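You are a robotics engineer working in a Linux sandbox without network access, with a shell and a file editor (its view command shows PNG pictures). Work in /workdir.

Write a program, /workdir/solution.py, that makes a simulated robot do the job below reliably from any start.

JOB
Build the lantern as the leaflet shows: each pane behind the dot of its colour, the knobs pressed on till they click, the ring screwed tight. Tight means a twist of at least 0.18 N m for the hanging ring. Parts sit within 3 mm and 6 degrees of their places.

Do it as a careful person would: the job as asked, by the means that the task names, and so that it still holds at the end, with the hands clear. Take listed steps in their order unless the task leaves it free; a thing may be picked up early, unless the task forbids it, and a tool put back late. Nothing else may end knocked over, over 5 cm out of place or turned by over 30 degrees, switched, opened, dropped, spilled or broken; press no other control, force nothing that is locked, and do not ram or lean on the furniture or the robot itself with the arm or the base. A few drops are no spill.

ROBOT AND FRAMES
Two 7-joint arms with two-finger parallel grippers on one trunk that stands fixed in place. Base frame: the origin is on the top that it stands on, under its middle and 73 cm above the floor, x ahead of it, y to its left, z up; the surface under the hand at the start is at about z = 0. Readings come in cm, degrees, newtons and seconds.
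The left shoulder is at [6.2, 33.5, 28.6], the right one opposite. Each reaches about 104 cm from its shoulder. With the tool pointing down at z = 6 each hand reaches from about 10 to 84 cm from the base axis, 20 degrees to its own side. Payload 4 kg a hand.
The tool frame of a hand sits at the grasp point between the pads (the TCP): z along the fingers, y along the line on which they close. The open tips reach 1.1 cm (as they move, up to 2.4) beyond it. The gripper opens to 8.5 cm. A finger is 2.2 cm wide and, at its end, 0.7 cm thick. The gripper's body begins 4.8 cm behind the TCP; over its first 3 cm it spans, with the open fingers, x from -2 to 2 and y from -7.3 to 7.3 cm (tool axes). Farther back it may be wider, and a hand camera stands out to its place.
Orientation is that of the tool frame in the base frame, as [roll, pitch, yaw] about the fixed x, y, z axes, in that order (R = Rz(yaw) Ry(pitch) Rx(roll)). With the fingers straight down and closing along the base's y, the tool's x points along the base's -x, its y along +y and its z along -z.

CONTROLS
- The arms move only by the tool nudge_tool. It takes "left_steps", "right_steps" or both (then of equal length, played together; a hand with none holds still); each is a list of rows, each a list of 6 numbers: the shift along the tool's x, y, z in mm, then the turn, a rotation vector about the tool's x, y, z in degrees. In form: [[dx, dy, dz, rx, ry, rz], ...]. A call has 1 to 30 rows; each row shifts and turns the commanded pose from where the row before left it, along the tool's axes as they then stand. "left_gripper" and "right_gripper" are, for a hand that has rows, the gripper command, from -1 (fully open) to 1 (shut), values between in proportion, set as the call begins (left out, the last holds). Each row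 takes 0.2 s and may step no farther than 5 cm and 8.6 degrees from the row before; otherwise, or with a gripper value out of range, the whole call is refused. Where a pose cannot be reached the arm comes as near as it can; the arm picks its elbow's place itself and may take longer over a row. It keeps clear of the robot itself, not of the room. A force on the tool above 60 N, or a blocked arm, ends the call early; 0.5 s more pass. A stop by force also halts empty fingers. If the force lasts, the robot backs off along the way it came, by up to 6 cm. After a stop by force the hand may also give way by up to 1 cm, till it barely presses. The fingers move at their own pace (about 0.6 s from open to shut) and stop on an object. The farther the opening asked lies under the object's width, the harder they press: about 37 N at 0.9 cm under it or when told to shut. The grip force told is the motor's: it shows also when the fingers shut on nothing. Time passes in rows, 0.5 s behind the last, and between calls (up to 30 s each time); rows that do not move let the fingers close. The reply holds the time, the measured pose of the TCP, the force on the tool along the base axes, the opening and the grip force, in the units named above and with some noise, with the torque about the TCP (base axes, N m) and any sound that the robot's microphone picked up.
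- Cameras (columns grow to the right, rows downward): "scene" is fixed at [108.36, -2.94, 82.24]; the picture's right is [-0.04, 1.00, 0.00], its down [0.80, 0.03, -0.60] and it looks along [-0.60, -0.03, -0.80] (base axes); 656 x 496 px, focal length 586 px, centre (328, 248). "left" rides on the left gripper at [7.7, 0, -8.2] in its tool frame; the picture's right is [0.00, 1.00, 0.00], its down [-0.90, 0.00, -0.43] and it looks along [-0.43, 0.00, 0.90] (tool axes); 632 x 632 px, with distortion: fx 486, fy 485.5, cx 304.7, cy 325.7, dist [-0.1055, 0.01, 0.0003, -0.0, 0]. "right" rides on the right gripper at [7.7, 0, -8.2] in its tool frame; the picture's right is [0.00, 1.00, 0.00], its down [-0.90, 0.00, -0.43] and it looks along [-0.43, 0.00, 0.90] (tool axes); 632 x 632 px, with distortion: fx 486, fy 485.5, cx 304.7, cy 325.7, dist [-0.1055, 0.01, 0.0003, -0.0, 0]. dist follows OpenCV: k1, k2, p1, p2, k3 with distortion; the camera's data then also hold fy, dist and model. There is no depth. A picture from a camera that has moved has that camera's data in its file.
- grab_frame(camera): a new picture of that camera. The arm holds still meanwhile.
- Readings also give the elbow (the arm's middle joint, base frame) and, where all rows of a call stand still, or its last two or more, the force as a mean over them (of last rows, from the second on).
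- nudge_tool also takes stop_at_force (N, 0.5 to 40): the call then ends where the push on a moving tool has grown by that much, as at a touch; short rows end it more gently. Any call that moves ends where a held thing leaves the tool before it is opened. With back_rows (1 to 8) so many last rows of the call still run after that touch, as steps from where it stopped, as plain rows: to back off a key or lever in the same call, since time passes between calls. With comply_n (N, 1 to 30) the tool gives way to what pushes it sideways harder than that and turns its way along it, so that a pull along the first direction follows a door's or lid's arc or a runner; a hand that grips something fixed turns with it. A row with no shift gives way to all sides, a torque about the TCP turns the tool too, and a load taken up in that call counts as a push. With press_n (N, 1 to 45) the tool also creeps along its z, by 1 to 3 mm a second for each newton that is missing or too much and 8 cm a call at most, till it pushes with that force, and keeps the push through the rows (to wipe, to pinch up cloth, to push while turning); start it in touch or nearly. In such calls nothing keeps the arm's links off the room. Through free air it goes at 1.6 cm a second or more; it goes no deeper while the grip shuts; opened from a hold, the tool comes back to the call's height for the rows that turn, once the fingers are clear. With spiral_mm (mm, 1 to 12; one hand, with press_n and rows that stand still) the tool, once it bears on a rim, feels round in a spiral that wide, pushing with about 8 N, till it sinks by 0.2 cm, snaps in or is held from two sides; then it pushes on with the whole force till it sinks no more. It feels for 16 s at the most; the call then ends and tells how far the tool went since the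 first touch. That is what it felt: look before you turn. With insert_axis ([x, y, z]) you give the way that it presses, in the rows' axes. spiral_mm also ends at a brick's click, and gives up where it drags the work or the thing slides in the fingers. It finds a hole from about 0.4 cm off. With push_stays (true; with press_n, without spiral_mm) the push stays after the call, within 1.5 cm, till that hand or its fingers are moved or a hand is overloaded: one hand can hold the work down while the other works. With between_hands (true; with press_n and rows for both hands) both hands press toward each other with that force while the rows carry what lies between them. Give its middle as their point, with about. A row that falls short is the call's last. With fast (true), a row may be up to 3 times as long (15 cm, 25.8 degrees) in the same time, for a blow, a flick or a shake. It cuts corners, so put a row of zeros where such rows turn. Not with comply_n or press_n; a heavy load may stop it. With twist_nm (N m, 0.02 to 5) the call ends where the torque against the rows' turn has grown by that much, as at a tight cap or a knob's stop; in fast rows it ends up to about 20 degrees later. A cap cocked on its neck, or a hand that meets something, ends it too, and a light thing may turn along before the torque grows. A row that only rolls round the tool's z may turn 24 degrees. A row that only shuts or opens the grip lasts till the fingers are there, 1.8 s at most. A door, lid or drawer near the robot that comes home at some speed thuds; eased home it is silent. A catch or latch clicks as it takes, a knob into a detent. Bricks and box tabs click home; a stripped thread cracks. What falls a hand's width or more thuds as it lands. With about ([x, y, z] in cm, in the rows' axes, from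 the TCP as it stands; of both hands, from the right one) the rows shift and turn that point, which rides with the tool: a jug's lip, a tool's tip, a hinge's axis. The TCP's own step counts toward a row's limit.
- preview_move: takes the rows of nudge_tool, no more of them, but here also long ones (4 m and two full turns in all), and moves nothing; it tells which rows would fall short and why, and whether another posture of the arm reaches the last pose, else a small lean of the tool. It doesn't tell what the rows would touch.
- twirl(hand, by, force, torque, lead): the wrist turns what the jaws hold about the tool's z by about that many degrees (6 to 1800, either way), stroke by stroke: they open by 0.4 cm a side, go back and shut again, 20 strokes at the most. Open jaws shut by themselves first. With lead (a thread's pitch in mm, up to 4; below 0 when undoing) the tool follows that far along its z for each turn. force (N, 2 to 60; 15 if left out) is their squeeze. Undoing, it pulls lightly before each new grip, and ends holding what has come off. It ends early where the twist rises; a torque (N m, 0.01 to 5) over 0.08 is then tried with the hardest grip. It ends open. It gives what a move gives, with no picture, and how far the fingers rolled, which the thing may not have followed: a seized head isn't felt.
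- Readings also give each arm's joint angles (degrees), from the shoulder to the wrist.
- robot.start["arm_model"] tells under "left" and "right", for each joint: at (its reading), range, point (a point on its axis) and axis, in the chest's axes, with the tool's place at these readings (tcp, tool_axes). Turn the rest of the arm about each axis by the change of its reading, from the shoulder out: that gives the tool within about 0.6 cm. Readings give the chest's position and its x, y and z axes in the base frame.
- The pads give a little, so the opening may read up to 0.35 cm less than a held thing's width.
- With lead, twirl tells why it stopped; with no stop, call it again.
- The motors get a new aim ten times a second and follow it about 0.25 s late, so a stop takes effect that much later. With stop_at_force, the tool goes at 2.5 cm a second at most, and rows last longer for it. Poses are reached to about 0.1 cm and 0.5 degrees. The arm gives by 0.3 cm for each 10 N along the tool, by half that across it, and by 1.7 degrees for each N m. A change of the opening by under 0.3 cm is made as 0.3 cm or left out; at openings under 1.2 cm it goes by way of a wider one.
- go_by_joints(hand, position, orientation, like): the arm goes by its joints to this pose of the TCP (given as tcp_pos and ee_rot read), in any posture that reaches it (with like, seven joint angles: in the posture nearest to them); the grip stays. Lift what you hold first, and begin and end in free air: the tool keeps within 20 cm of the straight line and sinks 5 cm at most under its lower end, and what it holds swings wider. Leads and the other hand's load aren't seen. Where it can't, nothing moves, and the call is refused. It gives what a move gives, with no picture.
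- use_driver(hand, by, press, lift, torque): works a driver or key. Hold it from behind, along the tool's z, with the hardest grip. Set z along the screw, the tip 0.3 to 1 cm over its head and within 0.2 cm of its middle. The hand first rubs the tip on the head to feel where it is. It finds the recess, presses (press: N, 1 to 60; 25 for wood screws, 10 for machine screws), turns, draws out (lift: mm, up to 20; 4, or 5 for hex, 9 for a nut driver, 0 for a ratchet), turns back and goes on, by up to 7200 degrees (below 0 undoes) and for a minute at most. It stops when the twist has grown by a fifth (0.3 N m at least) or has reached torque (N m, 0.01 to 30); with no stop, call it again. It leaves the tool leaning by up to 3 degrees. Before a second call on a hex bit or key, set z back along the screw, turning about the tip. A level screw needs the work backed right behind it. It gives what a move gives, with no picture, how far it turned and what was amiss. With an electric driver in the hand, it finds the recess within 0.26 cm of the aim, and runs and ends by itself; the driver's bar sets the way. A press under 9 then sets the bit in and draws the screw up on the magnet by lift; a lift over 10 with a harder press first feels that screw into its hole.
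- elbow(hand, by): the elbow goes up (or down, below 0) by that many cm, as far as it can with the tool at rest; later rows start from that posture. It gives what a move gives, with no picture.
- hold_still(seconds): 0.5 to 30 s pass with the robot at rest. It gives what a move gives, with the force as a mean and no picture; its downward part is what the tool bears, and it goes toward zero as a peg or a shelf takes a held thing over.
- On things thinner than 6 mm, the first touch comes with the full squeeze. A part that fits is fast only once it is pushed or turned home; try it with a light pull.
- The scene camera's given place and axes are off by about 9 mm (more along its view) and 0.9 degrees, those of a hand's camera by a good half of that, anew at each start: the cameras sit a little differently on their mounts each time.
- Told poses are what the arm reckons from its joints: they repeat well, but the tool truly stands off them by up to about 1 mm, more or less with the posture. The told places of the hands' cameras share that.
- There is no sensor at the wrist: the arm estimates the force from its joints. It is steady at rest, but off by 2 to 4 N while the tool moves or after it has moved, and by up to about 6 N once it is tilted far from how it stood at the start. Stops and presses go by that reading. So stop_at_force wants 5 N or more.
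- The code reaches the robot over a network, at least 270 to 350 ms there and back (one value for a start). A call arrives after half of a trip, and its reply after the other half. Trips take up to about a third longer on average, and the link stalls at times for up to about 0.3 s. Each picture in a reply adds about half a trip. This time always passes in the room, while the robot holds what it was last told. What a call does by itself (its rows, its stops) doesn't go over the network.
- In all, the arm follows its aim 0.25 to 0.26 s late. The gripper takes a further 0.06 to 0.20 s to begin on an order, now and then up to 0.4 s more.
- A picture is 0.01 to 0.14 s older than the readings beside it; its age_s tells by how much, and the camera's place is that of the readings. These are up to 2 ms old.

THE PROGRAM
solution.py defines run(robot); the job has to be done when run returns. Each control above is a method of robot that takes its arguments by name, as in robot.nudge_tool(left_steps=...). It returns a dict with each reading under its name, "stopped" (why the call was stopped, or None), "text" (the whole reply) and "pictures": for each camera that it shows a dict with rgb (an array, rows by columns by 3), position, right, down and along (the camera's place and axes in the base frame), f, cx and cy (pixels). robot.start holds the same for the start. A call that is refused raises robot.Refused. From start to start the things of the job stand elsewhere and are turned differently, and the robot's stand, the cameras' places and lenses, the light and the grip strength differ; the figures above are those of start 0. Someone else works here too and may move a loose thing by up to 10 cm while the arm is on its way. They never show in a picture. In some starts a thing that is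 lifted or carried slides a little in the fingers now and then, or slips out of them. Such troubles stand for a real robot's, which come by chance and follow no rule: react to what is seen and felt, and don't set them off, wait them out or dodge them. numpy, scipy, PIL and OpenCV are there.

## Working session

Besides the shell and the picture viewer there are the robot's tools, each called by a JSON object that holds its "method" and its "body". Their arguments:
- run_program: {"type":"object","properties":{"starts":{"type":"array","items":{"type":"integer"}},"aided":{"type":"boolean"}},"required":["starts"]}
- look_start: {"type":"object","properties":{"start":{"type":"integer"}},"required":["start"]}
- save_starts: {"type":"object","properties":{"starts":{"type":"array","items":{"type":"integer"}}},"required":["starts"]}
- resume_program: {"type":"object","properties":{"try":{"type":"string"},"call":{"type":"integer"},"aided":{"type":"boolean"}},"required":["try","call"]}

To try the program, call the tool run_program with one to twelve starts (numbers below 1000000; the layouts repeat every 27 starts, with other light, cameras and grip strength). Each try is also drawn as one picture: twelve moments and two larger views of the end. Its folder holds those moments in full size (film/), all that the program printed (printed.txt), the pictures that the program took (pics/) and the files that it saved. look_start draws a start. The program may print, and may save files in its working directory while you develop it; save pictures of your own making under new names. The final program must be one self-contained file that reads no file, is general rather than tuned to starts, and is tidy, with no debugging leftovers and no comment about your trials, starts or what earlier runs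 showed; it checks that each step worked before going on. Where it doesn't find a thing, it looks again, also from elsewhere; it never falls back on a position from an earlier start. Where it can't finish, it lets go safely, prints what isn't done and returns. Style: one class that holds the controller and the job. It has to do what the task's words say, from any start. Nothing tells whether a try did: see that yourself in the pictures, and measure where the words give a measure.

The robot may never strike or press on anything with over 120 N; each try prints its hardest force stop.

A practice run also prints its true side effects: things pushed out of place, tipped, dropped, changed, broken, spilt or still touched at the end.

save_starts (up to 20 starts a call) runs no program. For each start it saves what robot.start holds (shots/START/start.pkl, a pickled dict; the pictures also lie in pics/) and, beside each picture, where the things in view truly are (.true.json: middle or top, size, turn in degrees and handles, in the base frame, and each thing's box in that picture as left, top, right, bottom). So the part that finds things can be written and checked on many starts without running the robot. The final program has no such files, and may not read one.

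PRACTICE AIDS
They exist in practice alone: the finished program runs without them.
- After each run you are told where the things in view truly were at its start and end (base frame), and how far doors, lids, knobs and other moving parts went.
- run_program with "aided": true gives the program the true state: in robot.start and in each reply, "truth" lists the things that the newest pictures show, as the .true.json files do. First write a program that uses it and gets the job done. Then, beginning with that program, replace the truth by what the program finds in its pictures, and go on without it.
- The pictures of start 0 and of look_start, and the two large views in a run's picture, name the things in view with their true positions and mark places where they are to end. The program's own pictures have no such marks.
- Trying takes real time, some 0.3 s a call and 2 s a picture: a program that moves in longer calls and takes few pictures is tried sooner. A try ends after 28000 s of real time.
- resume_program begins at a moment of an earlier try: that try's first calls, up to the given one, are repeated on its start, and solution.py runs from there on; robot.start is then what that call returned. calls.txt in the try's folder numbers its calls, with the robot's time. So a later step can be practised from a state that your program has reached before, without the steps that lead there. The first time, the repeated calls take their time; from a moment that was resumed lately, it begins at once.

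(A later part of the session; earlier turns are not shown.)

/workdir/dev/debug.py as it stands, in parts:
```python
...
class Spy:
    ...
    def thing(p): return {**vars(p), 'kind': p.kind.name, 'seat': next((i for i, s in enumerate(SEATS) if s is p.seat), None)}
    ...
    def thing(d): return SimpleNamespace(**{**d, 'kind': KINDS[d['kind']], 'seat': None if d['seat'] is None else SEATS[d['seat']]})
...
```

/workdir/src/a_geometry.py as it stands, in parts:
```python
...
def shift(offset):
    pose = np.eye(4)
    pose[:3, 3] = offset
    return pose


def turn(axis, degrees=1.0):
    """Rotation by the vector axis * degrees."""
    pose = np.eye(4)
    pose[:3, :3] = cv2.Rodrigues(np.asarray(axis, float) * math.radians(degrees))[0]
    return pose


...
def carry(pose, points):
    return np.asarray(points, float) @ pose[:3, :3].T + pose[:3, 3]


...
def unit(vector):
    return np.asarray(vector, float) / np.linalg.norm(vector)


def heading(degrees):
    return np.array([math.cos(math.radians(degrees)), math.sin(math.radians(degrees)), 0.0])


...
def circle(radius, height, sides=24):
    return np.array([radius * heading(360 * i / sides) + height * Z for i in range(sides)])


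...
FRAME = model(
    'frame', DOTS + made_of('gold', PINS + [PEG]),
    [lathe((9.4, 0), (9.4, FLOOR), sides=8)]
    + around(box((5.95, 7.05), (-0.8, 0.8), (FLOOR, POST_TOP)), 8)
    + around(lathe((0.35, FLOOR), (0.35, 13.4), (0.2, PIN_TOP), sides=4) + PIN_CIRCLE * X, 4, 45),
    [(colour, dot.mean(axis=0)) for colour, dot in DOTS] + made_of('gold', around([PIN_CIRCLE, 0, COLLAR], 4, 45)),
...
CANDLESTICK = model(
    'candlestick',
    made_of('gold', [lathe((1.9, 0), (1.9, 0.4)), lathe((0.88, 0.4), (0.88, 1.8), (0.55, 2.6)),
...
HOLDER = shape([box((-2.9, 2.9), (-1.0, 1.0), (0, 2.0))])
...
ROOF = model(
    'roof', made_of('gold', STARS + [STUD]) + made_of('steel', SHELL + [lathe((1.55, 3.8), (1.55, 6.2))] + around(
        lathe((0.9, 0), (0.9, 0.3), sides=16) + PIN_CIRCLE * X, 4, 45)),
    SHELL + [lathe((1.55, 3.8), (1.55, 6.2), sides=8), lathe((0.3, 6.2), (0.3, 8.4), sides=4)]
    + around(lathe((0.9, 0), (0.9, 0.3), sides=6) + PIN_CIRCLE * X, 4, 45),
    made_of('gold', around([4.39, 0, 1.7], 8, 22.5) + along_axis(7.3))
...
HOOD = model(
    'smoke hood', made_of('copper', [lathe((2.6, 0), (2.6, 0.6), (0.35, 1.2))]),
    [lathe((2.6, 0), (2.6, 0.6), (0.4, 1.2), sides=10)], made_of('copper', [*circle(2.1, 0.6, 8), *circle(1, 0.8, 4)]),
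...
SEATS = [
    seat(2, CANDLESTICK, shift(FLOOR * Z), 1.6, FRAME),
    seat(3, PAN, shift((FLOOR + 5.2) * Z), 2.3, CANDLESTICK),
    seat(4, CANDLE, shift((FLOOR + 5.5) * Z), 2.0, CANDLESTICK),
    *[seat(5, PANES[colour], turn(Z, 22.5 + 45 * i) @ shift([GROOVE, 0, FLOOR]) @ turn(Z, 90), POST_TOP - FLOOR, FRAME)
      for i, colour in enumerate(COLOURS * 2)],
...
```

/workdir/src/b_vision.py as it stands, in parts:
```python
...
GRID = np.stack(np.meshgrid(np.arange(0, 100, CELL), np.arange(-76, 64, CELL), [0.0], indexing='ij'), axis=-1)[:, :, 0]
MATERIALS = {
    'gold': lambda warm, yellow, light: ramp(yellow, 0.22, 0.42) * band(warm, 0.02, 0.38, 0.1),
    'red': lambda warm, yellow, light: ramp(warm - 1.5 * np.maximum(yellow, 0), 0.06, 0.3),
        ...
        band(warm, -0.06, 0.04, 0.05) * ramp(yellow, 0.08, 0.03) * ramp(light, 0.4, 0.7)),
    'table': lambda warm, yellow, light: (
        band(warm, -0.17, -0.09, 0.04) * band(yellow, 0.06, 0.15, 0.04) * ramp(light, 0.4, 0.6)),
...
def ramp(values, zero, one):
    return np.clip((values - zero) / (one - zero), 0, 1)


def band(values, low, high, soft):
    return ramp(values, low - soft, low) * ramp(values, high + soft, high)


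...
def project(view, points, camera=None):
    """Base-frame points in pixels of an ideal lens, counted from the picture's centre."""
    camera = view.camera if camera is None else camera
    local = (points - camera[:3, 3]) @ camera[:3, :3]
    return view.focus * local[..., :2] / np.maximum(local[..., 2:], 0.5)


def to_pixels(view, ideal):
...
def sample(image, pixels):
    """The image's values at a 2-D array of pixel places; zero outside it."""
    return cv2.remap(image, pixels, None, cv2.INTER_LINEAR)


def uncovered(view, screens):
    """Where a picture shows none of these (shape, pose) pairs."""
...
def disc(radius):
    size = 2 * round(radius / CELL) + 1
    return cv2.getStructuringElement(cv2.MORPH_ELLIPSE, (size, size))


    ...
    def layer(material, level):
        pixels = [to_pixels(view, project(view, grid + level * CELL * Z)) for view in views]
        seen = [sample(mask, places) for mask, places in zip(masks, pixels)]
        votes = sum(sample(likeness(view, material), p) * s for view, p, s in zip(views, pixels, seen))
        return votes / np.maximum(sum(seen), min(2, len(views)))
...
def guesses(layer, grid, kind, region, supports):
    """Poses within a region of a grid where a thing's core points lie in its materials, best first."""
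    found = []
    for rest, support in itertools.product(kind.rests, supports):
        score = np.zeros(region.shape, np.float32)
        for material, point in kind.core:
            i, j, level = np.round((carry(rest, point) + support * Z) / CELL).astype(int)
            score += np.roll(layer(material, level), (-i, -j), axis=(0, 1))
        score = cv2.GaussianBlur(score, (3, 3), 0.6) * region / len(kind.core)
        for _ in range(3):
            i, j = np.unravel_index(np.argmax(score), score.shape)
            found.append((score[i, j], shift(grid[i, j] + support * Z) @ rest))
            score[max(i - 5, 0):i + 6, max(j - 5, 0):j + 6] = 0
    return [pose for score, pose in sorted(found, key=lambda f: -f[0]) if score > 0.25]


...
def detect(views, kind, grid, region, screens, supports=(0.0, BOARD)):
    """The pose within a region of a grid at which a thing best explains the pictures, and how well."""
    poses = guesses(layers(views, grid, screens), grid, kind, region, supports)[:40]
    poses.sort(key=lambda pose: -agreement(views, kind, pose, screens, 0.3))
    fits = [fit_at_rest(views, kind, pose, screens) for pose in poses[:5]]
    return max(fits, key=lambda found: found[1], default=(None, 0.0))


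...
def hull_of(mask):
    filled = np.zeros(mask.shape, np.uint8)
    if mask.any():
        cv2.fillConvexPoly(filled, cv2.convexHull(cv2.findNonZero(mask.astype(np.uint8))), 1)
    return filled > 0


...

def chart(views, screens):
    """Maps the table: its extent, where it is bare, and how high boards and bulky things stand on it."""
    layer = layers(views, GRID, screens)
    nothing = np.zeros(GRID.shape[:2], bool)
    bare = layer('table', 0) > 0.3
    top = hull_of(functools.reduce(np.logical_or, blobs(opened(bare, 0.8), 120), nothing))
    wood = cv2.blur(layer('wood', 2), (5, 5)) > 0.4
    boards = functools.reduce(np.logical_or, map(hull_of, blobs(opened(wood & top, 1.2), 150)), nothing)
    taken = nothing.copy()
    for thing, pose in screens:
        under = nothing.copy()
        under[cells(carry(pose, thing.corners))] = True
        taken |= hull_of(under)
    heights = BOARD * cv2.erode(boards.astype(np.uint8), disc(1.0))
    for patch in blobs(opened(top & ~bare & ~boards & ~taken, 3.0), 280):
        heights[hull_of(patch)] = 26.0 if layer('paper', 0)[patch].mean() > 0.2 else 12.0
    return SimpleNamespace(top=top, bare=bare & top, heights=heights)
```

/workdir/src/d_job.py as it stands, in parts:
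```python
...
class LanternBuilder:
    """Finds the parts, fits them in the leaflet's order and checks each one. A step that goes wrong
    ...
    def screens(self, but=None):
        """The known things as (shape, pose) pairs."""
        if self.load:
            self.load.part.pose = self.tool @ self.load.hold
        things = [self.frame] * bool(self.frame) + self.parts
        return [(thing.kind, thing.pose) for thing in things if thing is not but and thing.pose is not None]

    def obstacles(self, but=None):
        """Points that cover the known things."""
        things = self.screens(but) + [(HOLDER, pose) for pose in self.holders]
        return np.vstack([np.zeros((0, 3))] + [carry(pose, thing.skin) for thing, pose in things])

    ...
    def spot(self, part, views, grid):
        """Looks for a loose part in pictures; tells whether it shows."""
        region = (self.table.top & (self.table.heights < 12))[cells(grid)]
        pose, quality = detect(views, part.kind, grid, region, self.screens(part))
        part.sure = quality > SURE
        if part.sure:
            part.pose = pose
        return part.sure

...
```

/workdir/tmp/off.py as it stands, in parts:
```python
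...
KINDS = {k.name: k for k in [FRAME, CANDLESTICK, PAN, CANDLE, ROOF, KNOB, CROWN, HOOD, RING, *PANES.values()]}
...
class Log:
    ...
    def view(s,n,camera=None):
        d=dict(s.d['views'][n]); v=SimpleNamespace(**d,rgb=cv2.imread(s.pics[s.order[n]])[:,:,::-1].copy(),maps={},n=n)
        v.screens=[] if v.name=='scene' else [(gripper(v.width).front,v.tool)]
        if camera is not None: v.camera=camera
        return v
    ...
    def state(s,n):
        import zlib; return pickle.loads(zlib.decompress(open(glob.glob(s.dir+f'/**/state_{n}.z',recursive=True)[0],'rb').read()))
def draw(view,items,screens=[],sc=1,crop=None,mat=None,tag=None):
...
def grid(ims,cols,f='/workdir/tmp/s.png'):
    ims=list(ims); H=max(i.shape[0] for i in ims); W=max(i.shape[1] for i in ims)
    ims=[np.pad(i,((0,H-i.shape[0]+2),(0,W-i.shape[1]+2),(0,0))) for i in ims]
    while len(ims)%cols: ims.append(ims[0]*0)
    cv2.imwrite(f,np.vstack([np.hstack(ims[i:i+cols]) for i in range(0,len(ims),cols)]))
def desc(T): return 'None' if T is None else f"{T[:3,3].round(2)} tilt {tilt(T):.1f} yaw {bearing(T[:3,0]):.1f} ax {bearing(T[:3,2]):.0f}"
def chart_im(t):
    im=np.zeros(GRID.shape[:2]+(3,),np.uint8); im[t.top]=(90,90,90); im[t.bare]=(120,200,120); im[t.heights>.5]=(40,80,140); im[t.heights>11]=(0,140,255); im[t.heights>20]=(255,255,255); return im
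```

```bash
cd /workdir && cat > tmp/t3.py <<'E'
exec(open('/workdir/tmp/off.py').read())
ims=[]
for run in ('010_start0','010_start2'):
    L=Log(run); ns=sorted(L.d['views']); print(ns,[L.d['views'][n]['name'][0] for n in ns])
    ims+=[cv2.resize(draw(L.view(n),[],tag=n),None,fx=.5,fy=.5,interpolation=cv2.INTER_AREA) for n in ns[1:18] if n<39]
    ims.append(chart_im(L.table)[:,:316])
grid(ims,6)
E
python3 tmp/t3.py
```

```text
[3, 5, 7, 9, 11, 13, 15, 17, 19, 21, 23, 25, 27, 30, 32, 34, 36, 38, 40, 42, 44, 46, 48, 50, 53, 55, 57, 59, 61, 63] ['s', 'r', 'r', 'r', 'r', 'r', 'r', 'r', 'r', 'r', 'r', 'r', 'r', 'l', 'l', 'l', 'l', 'l', 'l', 'l', 'l', 'l', 'l', 'l', 'r', 'r', 'r', 'r', 'r', 'r']Traceback (most recent call last):
  File "/workdir/tmp/t3.py", line 5, in <module>
    ims+=[cv2.resize(draw(L.view(n),[],tag=n),None,fx=.5,fy=.5,interpolation=cv2.INTER_AREA) for n in ns[1:18] if n<39]
                          ~~~~~~^^^
  File "<string>", line 19, in view
TypeError: types.SimpleNamespace() got multiple values for keyword argument 'n'
```

View /workdir/tmp/s.png

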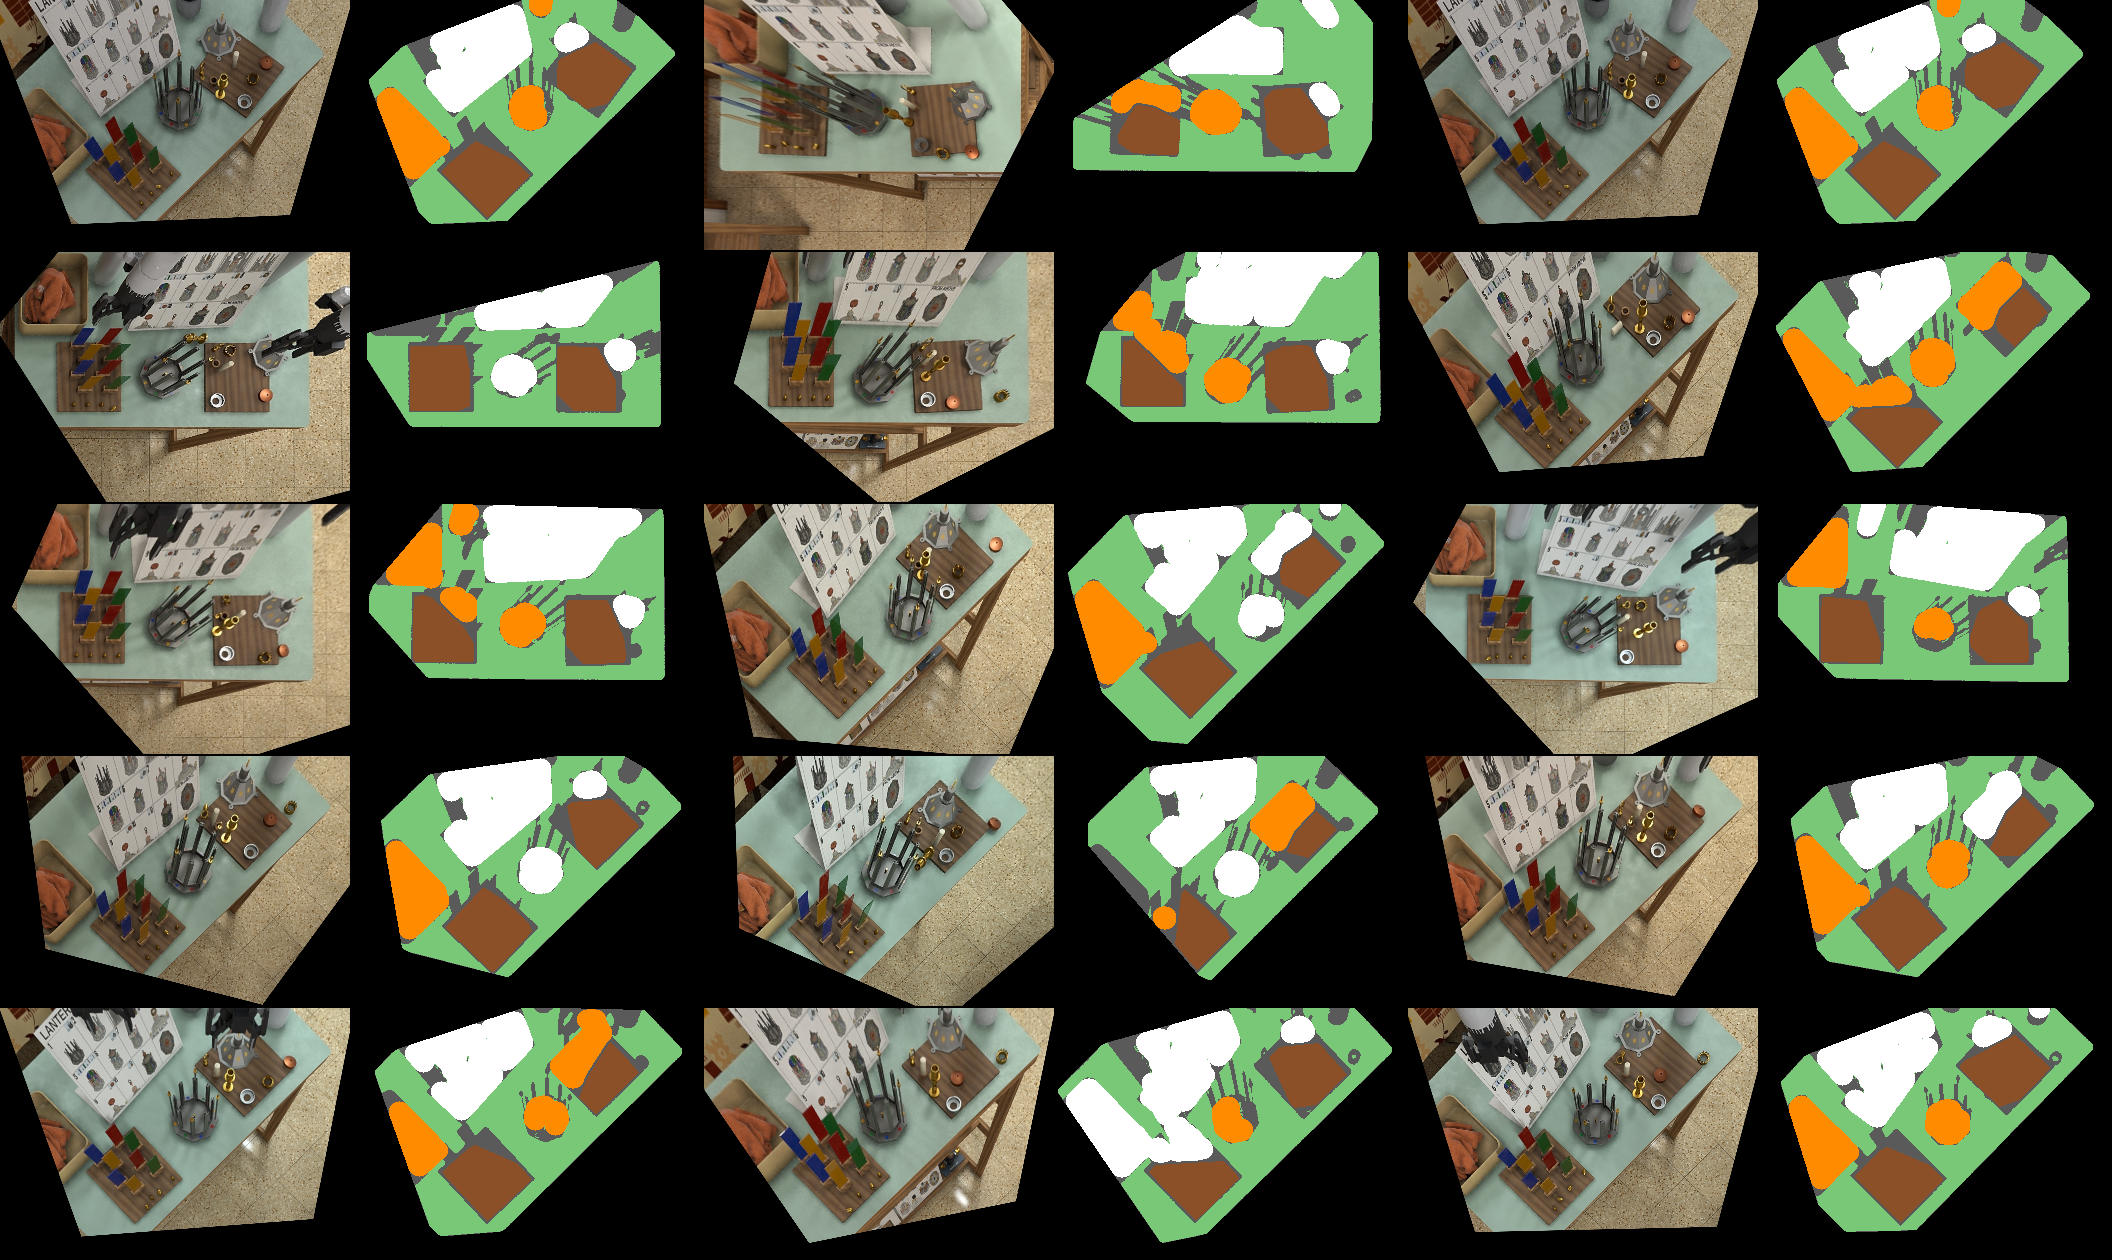

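```bash
cd /workdir && sed -i 's/,maps={},n=n)/,maps={})/' tmp/off.py && echo "if os.path.exists('/workdir/tmp/s.png'): os.remove('/workdir/tmp/s.png')" >> tmp/off.py && python3 tmp/t3.py
```

```text
[3, 5, 7, 9, 11, 13, 15, 17, 19, 21, 23, 25, 27, 30, 32, 34, 36, 38, 40, 42, 44, 46, 48, 50, 53, 55, 57, 59, 61, 63] ['s', 'r', 'r', 'r', 'r', 'r', 'r', 'r', 'r', 'r', 'r', 'r', 'r', 'l', 'l', 'l', 'l', 'l', 'l', 'l', 'l', 'l', 'l', 'l', 'r', 'r', 'r', 'r', 'r', 'r']
[4, 6, 8, 10, 12, 14, 16, 18, 20, 22, 25, 27, 29, 31, 33, 35, 37, 39, 41, 43, 45, 47, 50, 52, 54, 56, 58, 60] ['s', 'r', 'r', 'r', 'r', 'r', 'r', 'r', 'r', 'r', 'l', 'l', 'l', 'l', 'l', 'l', 'l', 'l', 'l', 'l', 'l', 'l', 'r', 'r', 'r', 'r', 'r', 'r']
```

View /workdir/tmp/s.png

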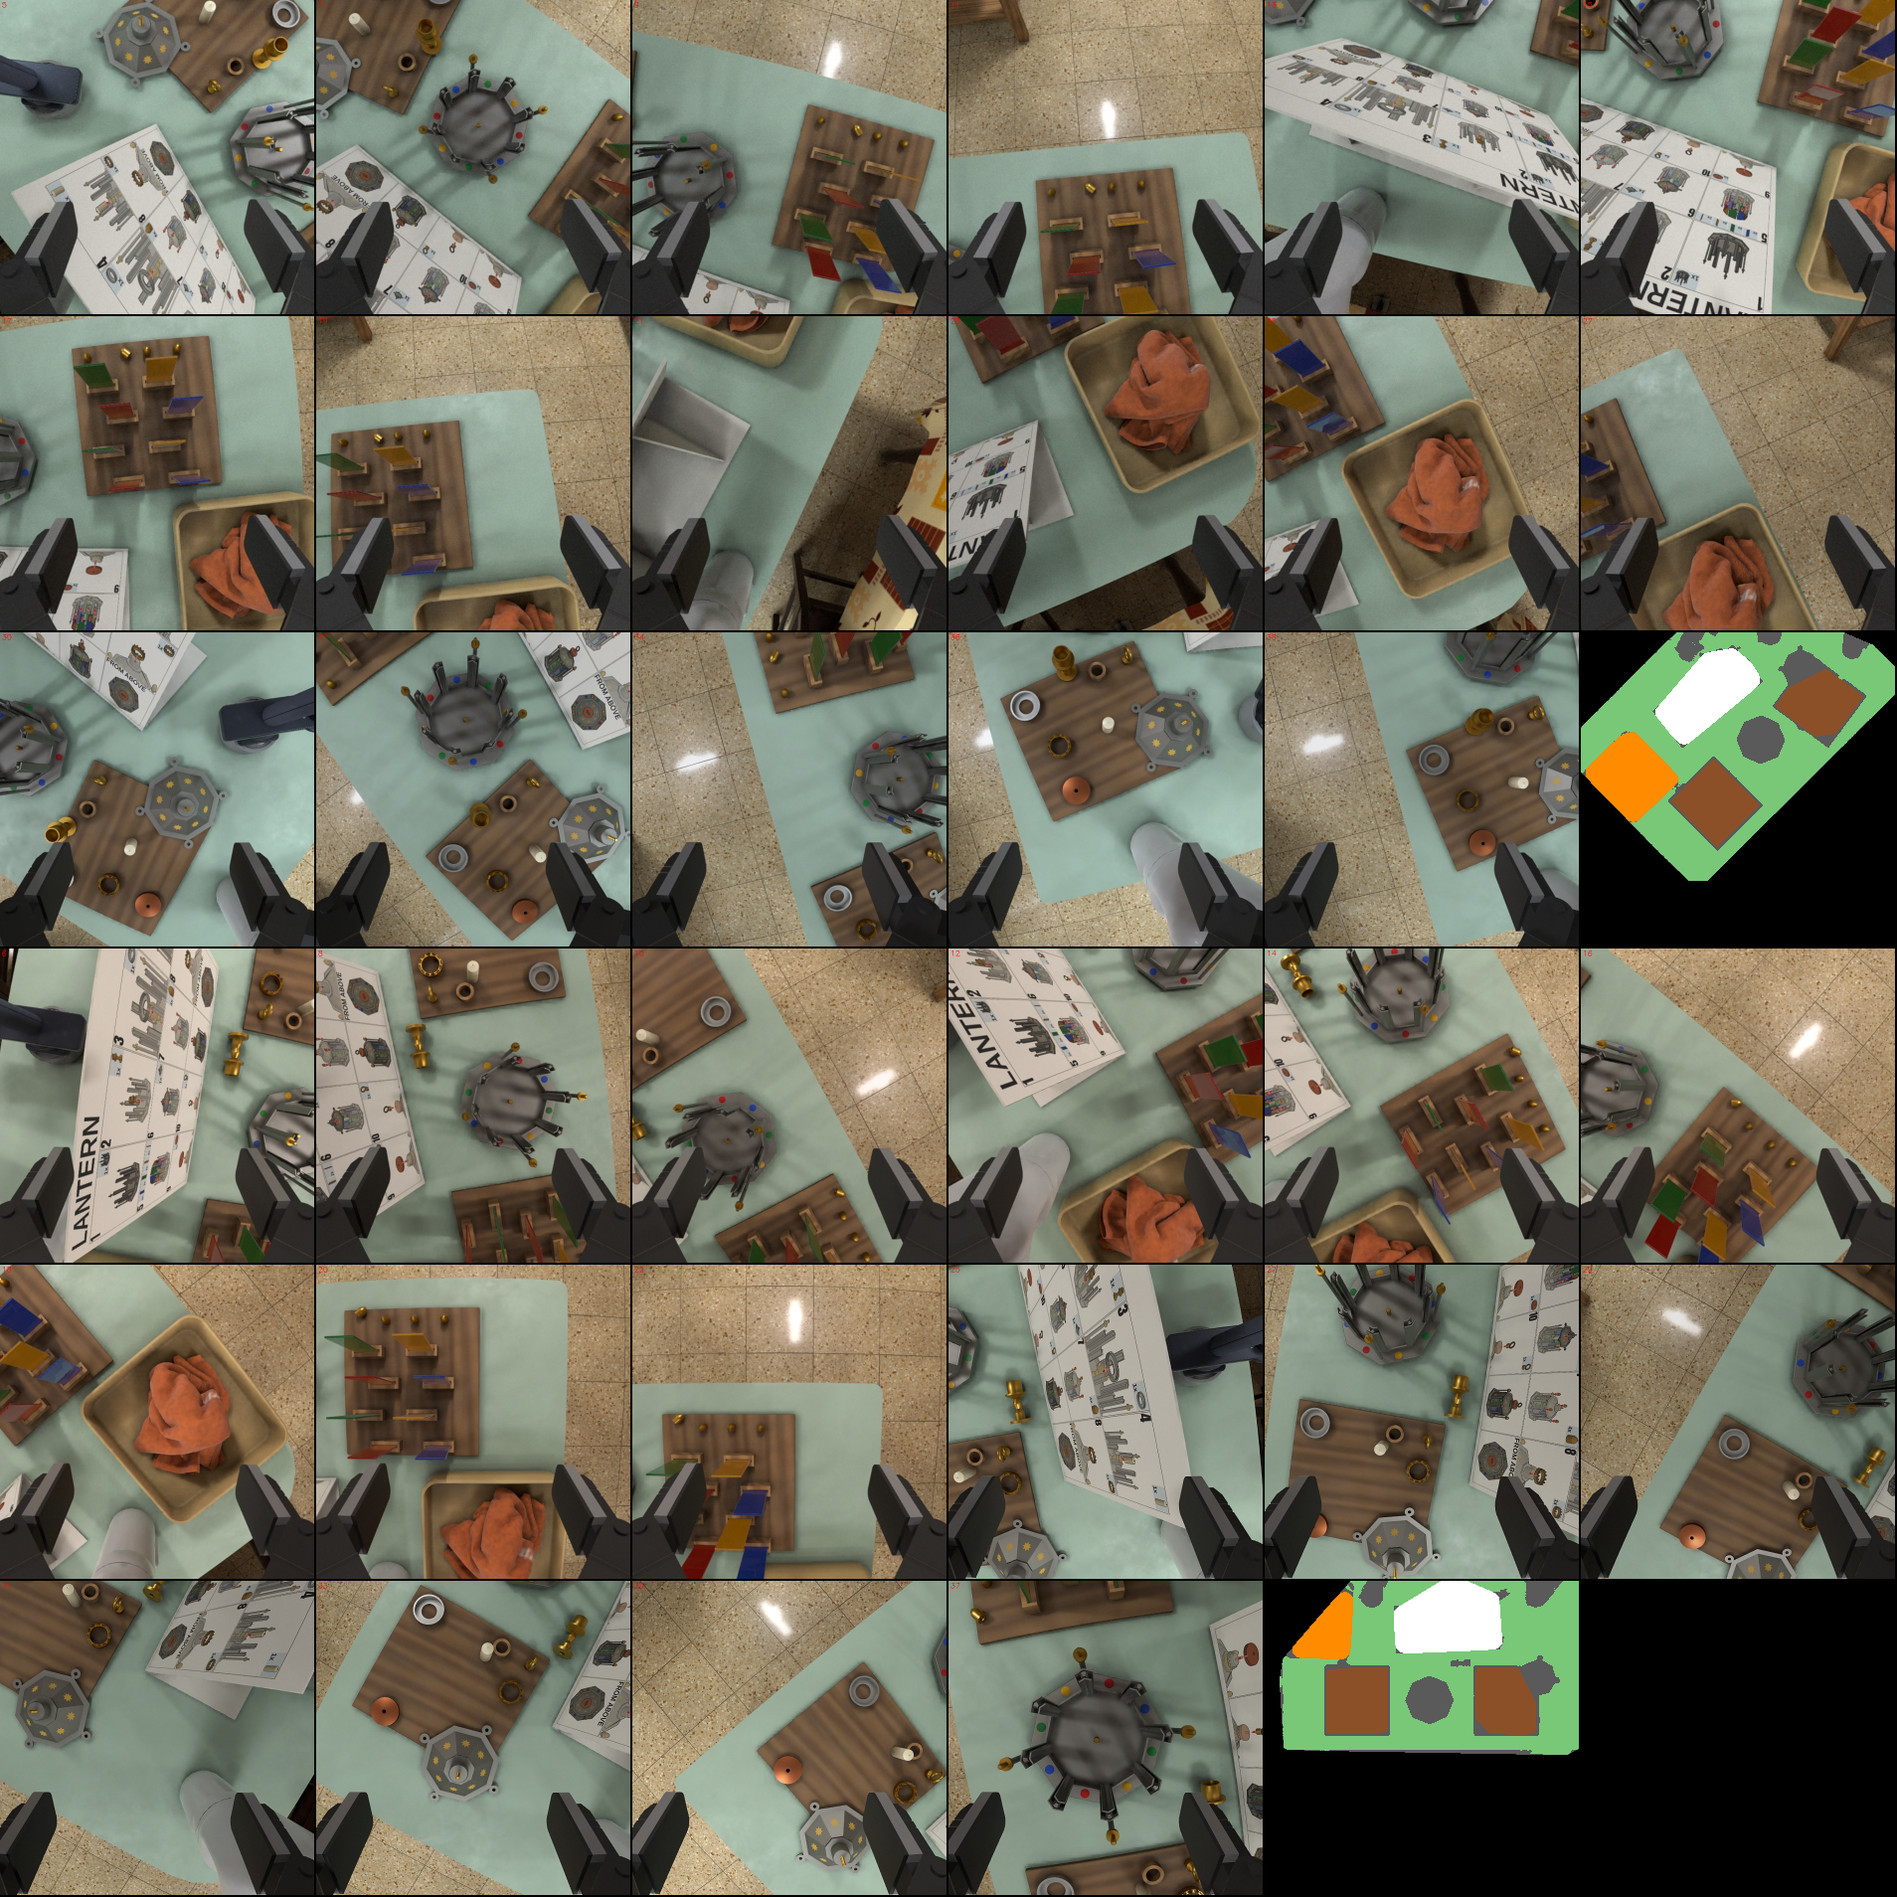

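```bash
cd /workdir && cat > tmp/t4.py <<'E'
exec(open('/workdir/tmp/off.py').read())
def feats(v):
    r,g,b=cv2.split(cv2.GaussianBlur(v.rgb.astype(np.float32),(3,3),.6)*v.gain); top=np.maximum(np.maximum(r,g),b)+.04
    return np.dstack([(r-g)/top,(g-b)/top,g])
pl=np.full((2,700,700,3),255,np.uint8)
col={'red':(0,0,255),'yellow':(0,200,230),'green':(0,160,0),'blue':(255,0,0),'drip':(120,120,120),'candle':(255,200,255),'roof':(60,60,60),'wood':(30,70,120),'table':(200,255,200),'candlestick':(0,130,255),'smoke':(150,0,150)}
for k,(run,s,n) in enumerate((('010_start0',0,63),('010_start2',2,60))):
    L=Log(run); st=L.state(n); tr=json.load(open(f'/workdir/shots/{s}/pics/000_scene.true.json'))
    items=[(KINDS[t['name'].replace('lantern ','')],shift([*t['centre'][:2],.8])@turn(Z,t['yaw'])) for t in tr if 'pan' in t['name']]
    items+=[(KINDS[p['kind']],p['pose']) for p in st['parts'] if p['kind'] in('candle','roof','candlestick','smoke hood')]
    acc={}
    for vn in sorted(L.d['views'])[1:]:
        v=L.view(vn); v.camera=v.told@st['d']['mounts'][v.name]; F=feats(v)
        for kind,pose in items:
            m=uncovered(v,[x for x in items if x[1] is not pose]+[(FRAME,st['frame']['pose'])])
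            pts=np.array([p for mat,p in kind.core if kind is not ROOF or mat=='steel']); px=to_pixels(v,project(v,carry(pose,pts)))[None]
            if 'pane' in kind.name and abs(unit(v.camera[:3,3]-carry(pose,6*Z))@pose[:3,1])<.08: continue
            ok=sample(m,px)[0]>.9; acc.setdefault(kind.name.split()[0],[]).extend(sample(F,px)[0][ok])
        m=uncovered(v,items+[(FRAME,st['frame']['pose'])])
        for name,mask in (('wood',(L.table.heights>.5)&(L.table.heights<1)),('table',cv2.erode(L.table.bare.astype(np.uint8),disc(3))>0)):
            pts=GRID[mask][::301 if name=='table' else 97]; pts=pts[np.linalg.norm(pts-st['frame']['pose'][:3,3],axis=1)<28]; px=to_pixels(v,project(v,pts))[None]; ok=sample(m,px)[0]>.9; acc.setdefault(name,[]).extend(sample(F,px)[0][ok])
    for name,a in acc.items():
        a=np.array(a); print(s,name,len(a),*[np.percentile(a[:,i],[5,25,50,75,95]).round(2) for i in range(3)])
        for w,y,l in a: cv2.circle(pl[k],(int(350+w*400),int(350-y*400)),1,col[name],-1)
    for t in np.arange(-.8,.81,.2): cv2.line(pl[k],(int(350+t*400),0),(int(350+t*400),700),(200,200,200) if abs(t)>.01 else 0); cv2.line(pl[k],(0,int(350+t*400)),(700,int(350+t*400)),(200,200,200) if abs(t)>.01 else 0)
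grid(pl,2)
E
python3 tmp/t4.py
```

```text
Traceback (most recent call last):
  File "/workdir/tmp/t4.py", line 9, in <module>
    items=[(KINDS[t['name'].replace('lantern ','')],shift([*t['centre'][:2],.8])@turn(Z,t['yaw'])) for t in tr if 'pan' in t['name']]
                                                                                                                           ~^^^^^^^^
TypeError: string indices must be integers, not 'str'
```

View /workdir/tmp/s.png

```text
The path /workdir/tmp/s.png does not exist. Please provide a valid path.
```

```bash
cd /workdir && sed -i "s/000_scene.true.json'))/000_scene.true.json'))['things']/" tmp/t4.py && python3 tmp/t4.py
```

```text
0 drip 120 [-0.04 -0.01 -0.    0.    0.01] [0.01 0.02 0.03 0.04 0.05] [0.43 0.55 0.68 0.91 1.15]
0 red 213 [0.17 0.44 0.52 0.6  0.72] [0.04 0.09 0.14 0.18 0.22] [0.12 0.21 0.26 0.33 0.57]
0 yellow 165 [0.05 0.26 0.32 0.33 0.35] [0.21 0.35 0.44 0.52 0.57] [0.38 0.43 0.49 0.59 0.86]
0 green 223 [-0.5  -0.34 -0.25 -0.09  0.08] [0.34 0.42 0.48 0.55 0.6 ] [0.29 0.36 0.39 0.43 0.54]
0 blue 196 [-0.15 -0.09  0.02  0.16  0.22] [-0.5  -0.42 -0.26 -0.13 -0.05] [0.2  0.28 0.34 0.41 0.66]
0 candlestick 372 [0.19 0.25 0.3  0.36 0.46] [0.39 0.45 0.47 0.5  0.53] [0.16 0.28 0.36 0.47 0.74]
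0 candle 110 [0.02 0.03 0.05 0.08 0.11] [0.12 0.13 0.14 0.17 0.18] [0.59 0.75 1.06 1.29 1.38]
0 roof 115 [-0.03 -0.02 -0.01 -0.    0.01] [0.04 0.04 0.05 0.05 0.06] [0.59 0.68 0.75 0.85 1.05]
0 smoke 66 [0.37 0.4  0.41 0.42 0.43] [0.18 0.2  0.21 0.22 0.23] [0.32 0.37 0.42 0.5  0.64]
0 wood 350 [0.18 0.19 0.2  0.21 0.24] [0.16 0.18 0.2  0.21 0.28] [0.26 0.41 0.47 0.52 0.61]
0 table 217 [-0.13 -0.13 -0.12 -0.12 -0.1 ] [0.08 0.09 0.1  0.1  0.11] [0.91 0.97 1.02 1.07 1.17]
2 drip 159 [-0.02 -0.01 -0.    0.    0.01] [0.02 0.03 0.03 0.04 0.05] [0.44 0.57 0.66 0.79 1.07]
2 red 204 [0.24 0.43 0.5  0.63 0.79] [0.05 0.08 0.13 0.19 0.23] [0.09 0.18 0.27 0.34 0.47]
2 yellow 137 [0.04 0.3  0.32 0.33 0.34] [0.23 0.42 0.46 0.54 0.6 ] [0.42 0.45 0.47 0.51 0.84]
2 green 237 [-0.55 -0.4  -0.24 -0.06  0.08] [0.37 0.44 0.5  0.58 0.62] [0.34 0.36 0.39 0.43 0.52]
2 blue 145 [-0.15 -0.11 -0.04  0.12  0.22] [-0.57 -0.46 -0.32 -0.19 -0.05] [0.2  0.27 0.34 0.41 0.56]
2 candlestick 430 [0.11 0.19 0.23 0.26 0.33] [0.41 0.45 0.48 0.5  0.55] [0.26 0.39 0.48 0.6  0.98]
2 candle 167 [0.02 0.03 0.04 0.07 0.11] [0.11 0.12 0.15 0.18 0.21] [0.55 0.7  1.   1.22 1.31]
2 roof 96 [-0.02 -0.01 -0.01 -0.    0.01] [0.03 0.03 0.04 0.05 0.07] [0.63 0.72 0.81 0.93 1.07]
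2 smoke 64 [0.34 0.38 0.41 0.42 0.43] [0.18 0.2  0.21 0.22 0.22] [0.36 0.44 0.49 0.62 0.86]
2 wood 365 [0.18 0.19 0.2  0.21 0.25] [0.16 0.19 0.2  0.21 0.24] [0.23 0.35 0.43 0.48 0.59]
2 table 131 [-0.13 -0.12 -0.12 -0.12 -0.11] [0.09 0.09 0.1  0.1  0.11] [0.9  0.99 1.02 1.06 1.12]
```

View /workdir/tmp/s.png

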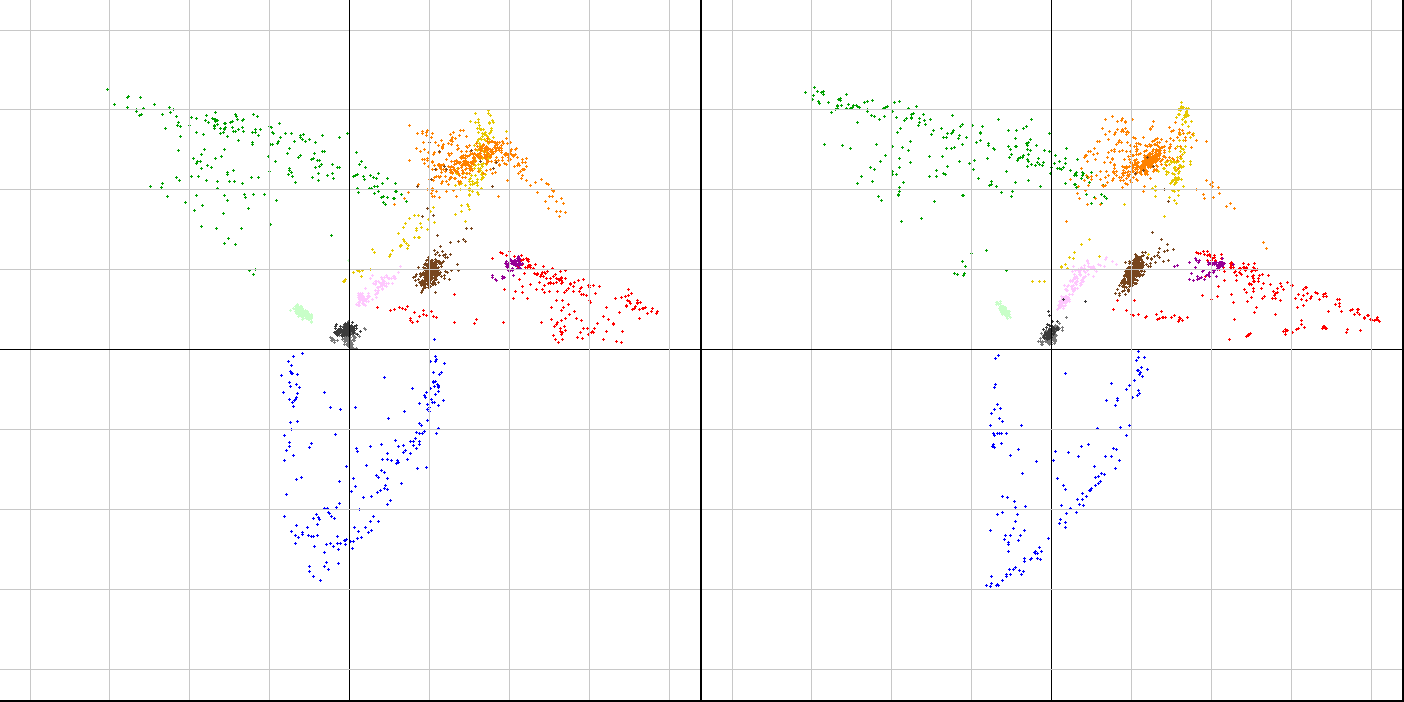

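```bash
cd /workdir && python3 - <<'E'
s=open('src/b_vision.py').read()
a=s.index("    'gold': lambda"); b=s.index("    'table': lambda")
s=s[:a]+'''    'gold': lambda warm, yellow, light: ramp(yellow - warm / 3, 0.17, 0.32) * band(warm, 0.04, 0.42, 0.1),
    'red': lambda warm, yellow, light: ramp(warm - yellow, 0.04, 0.22),
    'green': lambda warm, yellow, light: ramp(yellow - 0.8 * warm, 0.23, 0.42) * ramp(warm, 0.18, 0.06),
    'blue': lambda warm, yellow, light: ramp(yellow, 0.0, -0.17),
    'copper': lambda warm, yellow, light: ramp(warm, 0.26, 0.36) * band(yellow, 0.1, 0.28, 0.07),
    'wax': lambda warm, yellow, light: (
        band(warm, 0.0, 0.11, 0.06) * band(yellow, 0.1, 0.21, 0.04) * ramp(light, 0.4, 0.6)),
    'steel': lambda warm, yellow, light: (
        band(warm, -0.04, 0.04, 0.06) * ramp(yellow, 0.12, 0.06) * ramp(light, 0.3, 0.6)),
'''+s[b:]
s=s.replace('''        score = cv2.GaussianBlur(score, (3, 3), 0.6) * region / len(kind.core)
        for _ in range(3):''','''        score = (cv2.GaussianBlur(score, (3, 3), 0.6) - 0.7 * cv2.blur(score, (15, 15))) * region / len(kind.core)
        for _ in range(3 if len(kind.rests) > 3 else 8):''')
s=s.replace("if score > 0.25]","if score > 0.1]")
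s=s.replace('''        heights[hull_of(patch)] = 26.0 if layer('paper', 0)[patch].mean() > 0.2 else 12.0
''','''        patch = hull_of(patch)
        heights[patch] = leaflet_heights(GRID[patch]) if layer('paper', 0)[patch].mean() > 0.2 else 12.0
''')
s=s.replace('''def chart(''','''def leaflet_heights(points):
    """How high the leaflet stands over the points of its footprint: it rises from the long side that
    faces away from the robot."""
    outward = max((heading(yaw) for yaw in range(-90, 90, 2)),
                  key=lambda way: np.sum(points @ way > np.max(points @ way) - 2.5))
    return np.minimum(3 + 1.5 * (np.max(points @ outward) - points @ outward), 26)


def chart(''')
s=s.replace("    return SimpleNamespace(top=top, bare=bare & top, heights=heights)","    return SimpleNamespace(top=top, bare=bare & top, heights=heights)")
open('src/b_vision.py','w').write(s)
s=open('src/d_job.py').read()
s=s.replace("(self.table.heights < 12))","(self.table.heights < 2))")
s=s.replace('''        return [(thing.kind, thing.pose) for thing in things if thing is not but and thing.pose is not None]
''','''        return ([(thing.kind, thing.pose) for thing in things if thing is not but and thing.pose is not None]
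                + [(HOLDER, pose) for pose in self.holders])
''')
s=s.replace('''        things = self.screens(but) + [(HOLDER, pose) for pose in self.holders]
        return np.vstack([np.zeros((0, 3))] + [carry(pose, thing.skin) for thing, pose in things])''','''        return np.vstack([np.zeros((0, 3))] + [carry(pose, thing.skin) for thing, pose in self.screens(but)])''')
open('src/d_job.py','w').write(s)
E
cat > tmp/t5.py <<'E'
exec(open('/workdir/tmp/off.py').read())
ims=[]
for run,n,show in (('010_start0',63,(9,17,30)),('010_start2',60,(14,20,33))):
    L=Log(run); st=L.state(n)
    b=LanternBuilder.__new__(LanternBuilder); vars(b).update(st['d']); b.load=None; b.holders=[]; b.parts=[]
    b.frame=SimpleNamespace(kind=FRAME,pose=st['frame']['pose'],seat=None)
    views=[L.view(k) for k in sorted(L.d['views'])[:-12]]
    for v in views: v.camera=v.told@b.mounts[v.name]
    b.table=chart(views,b.screens())
    b.parts = [SimpleNamespace(kind=place.kind, pose=None, seat=None, sure=False, spoilt=[]) for place in SEATS]
    for part in sorted(b.parts, key=lambda part: -len(part.kind.skin)):
        t=time.time(); region = (b.table.top & (b.table.heights < 2))
        part.pose,q=detect(views[1:],part.kind,GRID,region,b.screens(part)); print(part.kind.name,desc(part.pose),'%.2f %.1fs'%(q,time.time()-t))
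        if 'pane' in part.kind.name: b.holders.append(part.pose)
    ims+=[draw(v,[(p.kind,p.pose) for p in b.parts],b.screens()) for v in views if v.n in show]
grid(ims,3)
E
python3 tmp/t5.py
```

```text
roof [14.6  12.07  0.81] tilt 0.0 yaw 45.5 ax 149 0.81 4.0s
candlestick [37.33 12.65  0.78] tilt 0.0 yaw -4.1 ax 113 0.97 3.3s
drip pan [40.71 22.21  0.77] tilt 0.0 yaw 0.8 ax -118 0.98 1.9s
red pane [ 72.25 -26.04   0.8 ] tilt 0.0 yaw 135.2 ax -81 0.64 3.3s
yellow pane [ 74.16 -19.81   0.8 ] tilt 0.0 yaw 134.8 ax -129 0.63 3.2s
green pane [ 58.99 -20.97   0.79] tilt 0.0 yaw 135.6 ax -110 0.58 3.4s
blue pane [ 64.03 -34.23   0.8 ] tilt 0.0 yaw 135.0 ax 34 0.59 3.6s
red pane [ 65.18 -18.99   0.82] tilt 0.0 yaw 134.3 ax -140 0.66 3.7s
yellow pane [ 66.01 -28.04   0.78] tilt 0.0 yaw 135.2 ax -144 0.59 3.6s
green pane [ 67.21 -12.82   0.8 ] tilt 0.0 yaw 133.6 ax 66 0.53 3.6s
blue pane [1.65 1.58 0.92] tilt 2.0 yaw -0.4 ax 141 0.22 3.4s
crown [31.4  25.49  0.84] tilt 0.0 yaw 11.8 ax -98 0.94 3.4s
smoke hood [24.52 31.12  0.83] tilt 0.0 yaw -7.4 ax -67 0.94 2.4s
candle [25.39 18.03  0.82] tilt 0.0 yaw -14.6 ax 10 0.86 3.1s
ring [28.79  5.16  0.77] tilt 0.0 yaw 144.0 ax 43 0.86 4.4s
knob [ 74.77 -12.54   1.43] tilt 89.0 yaw -178.8 ax 91 0.91 2.6s
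knob [69.64 -6.71  0.79] tilt 0.0 yaw 12.7 ax 130 0.90 3.1s
knob [ 77.43 -14.51   0.8 ] tilt 0.0 yaw -4.4 ax 169 0.88 3.0s
knob [ 81.3  -18.41   0.8 ] tilt 0.0 yaw -15.2 ax 128 0.87 2.8s
roof [38.9  33.38  0.73] tilt 5.5 yaw 37.7 ax 103 0.80 4.0s
candlestick [32.93  6.35  1.76] tilt 89.3 yaw 0.1 ax -90 0.89 2.8s
drip pan [57.73 11.81  0.79] tilt 0.0 yaw -3.9 ax 57 0.97 1.7s
red pane [ 36.13 -34.43   0.8 ] tilt 0.0 yaw 90.7 ax -8 0.65 2.7s
yellow pane [ 41.92 -41.44   0.77] tilt 0.0 yaw 90.0 ax 172 0.68 2.9s
green pane [ 41.9  -31.42   0.77] tilt 0.0 yaw 90.6 ax 177 0.69 3.2s
blue pane [ 36.12 -44.45   0.81] tilt 0.0 yaw 90.0 ax 131 0.63 3.2s
red pane [ 47.73 -34.41   0.83] tilt 0.0 yaw 90.0 ax -0 0.69 3.1s
yellow pane [ 53.5  -41.45   0.79] tilt 0.0 yaw 89.8 ax -147 0.52 3.1s
green pane [ 53.48 -31.37   0.79] tilt 0.0 yaw 89.9 ax -20 0.58 3.3s
blue pane [ 47.72 -44.42   0.79] tilt 0.0 yaw 89.4 ax -12 0.60 3.3s
crown [37.54 17.33  0.83] tilt 0.0 yaw 3.8 ax -22 0.86 3.3s
smoke hood [55.63 31.65  0.8 ] tilt 0.0 yaw -2.5 ax -145 0.92 2.0s
candle [44.72 13.84  0.81] tilt 0.0 yaw -19.2 ax -20 0.78 2.5s
ring [36.9  11.2   0.77] tilt 0.0 yaw 89.6 ax -152 0.81 3.8s
knob [ 60.64 -28.99   1.35] tilt 85.7 yaw 39.3 ax -51 0.93 2.2s
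knob [ 59.52 -39.91   0.81] tilt 0.0 yaw 5.8 ax -46 0.91 2.5s
knob [ 59.52 -34.42   0.8 ] tilt 0.0 yaw 41.9 ax 70 0.90 2.3s
knob [ 59.53 -45.41   0.8 ] tilt 0.0 yaw 0.6 ax 70 0.86 2.2s
```

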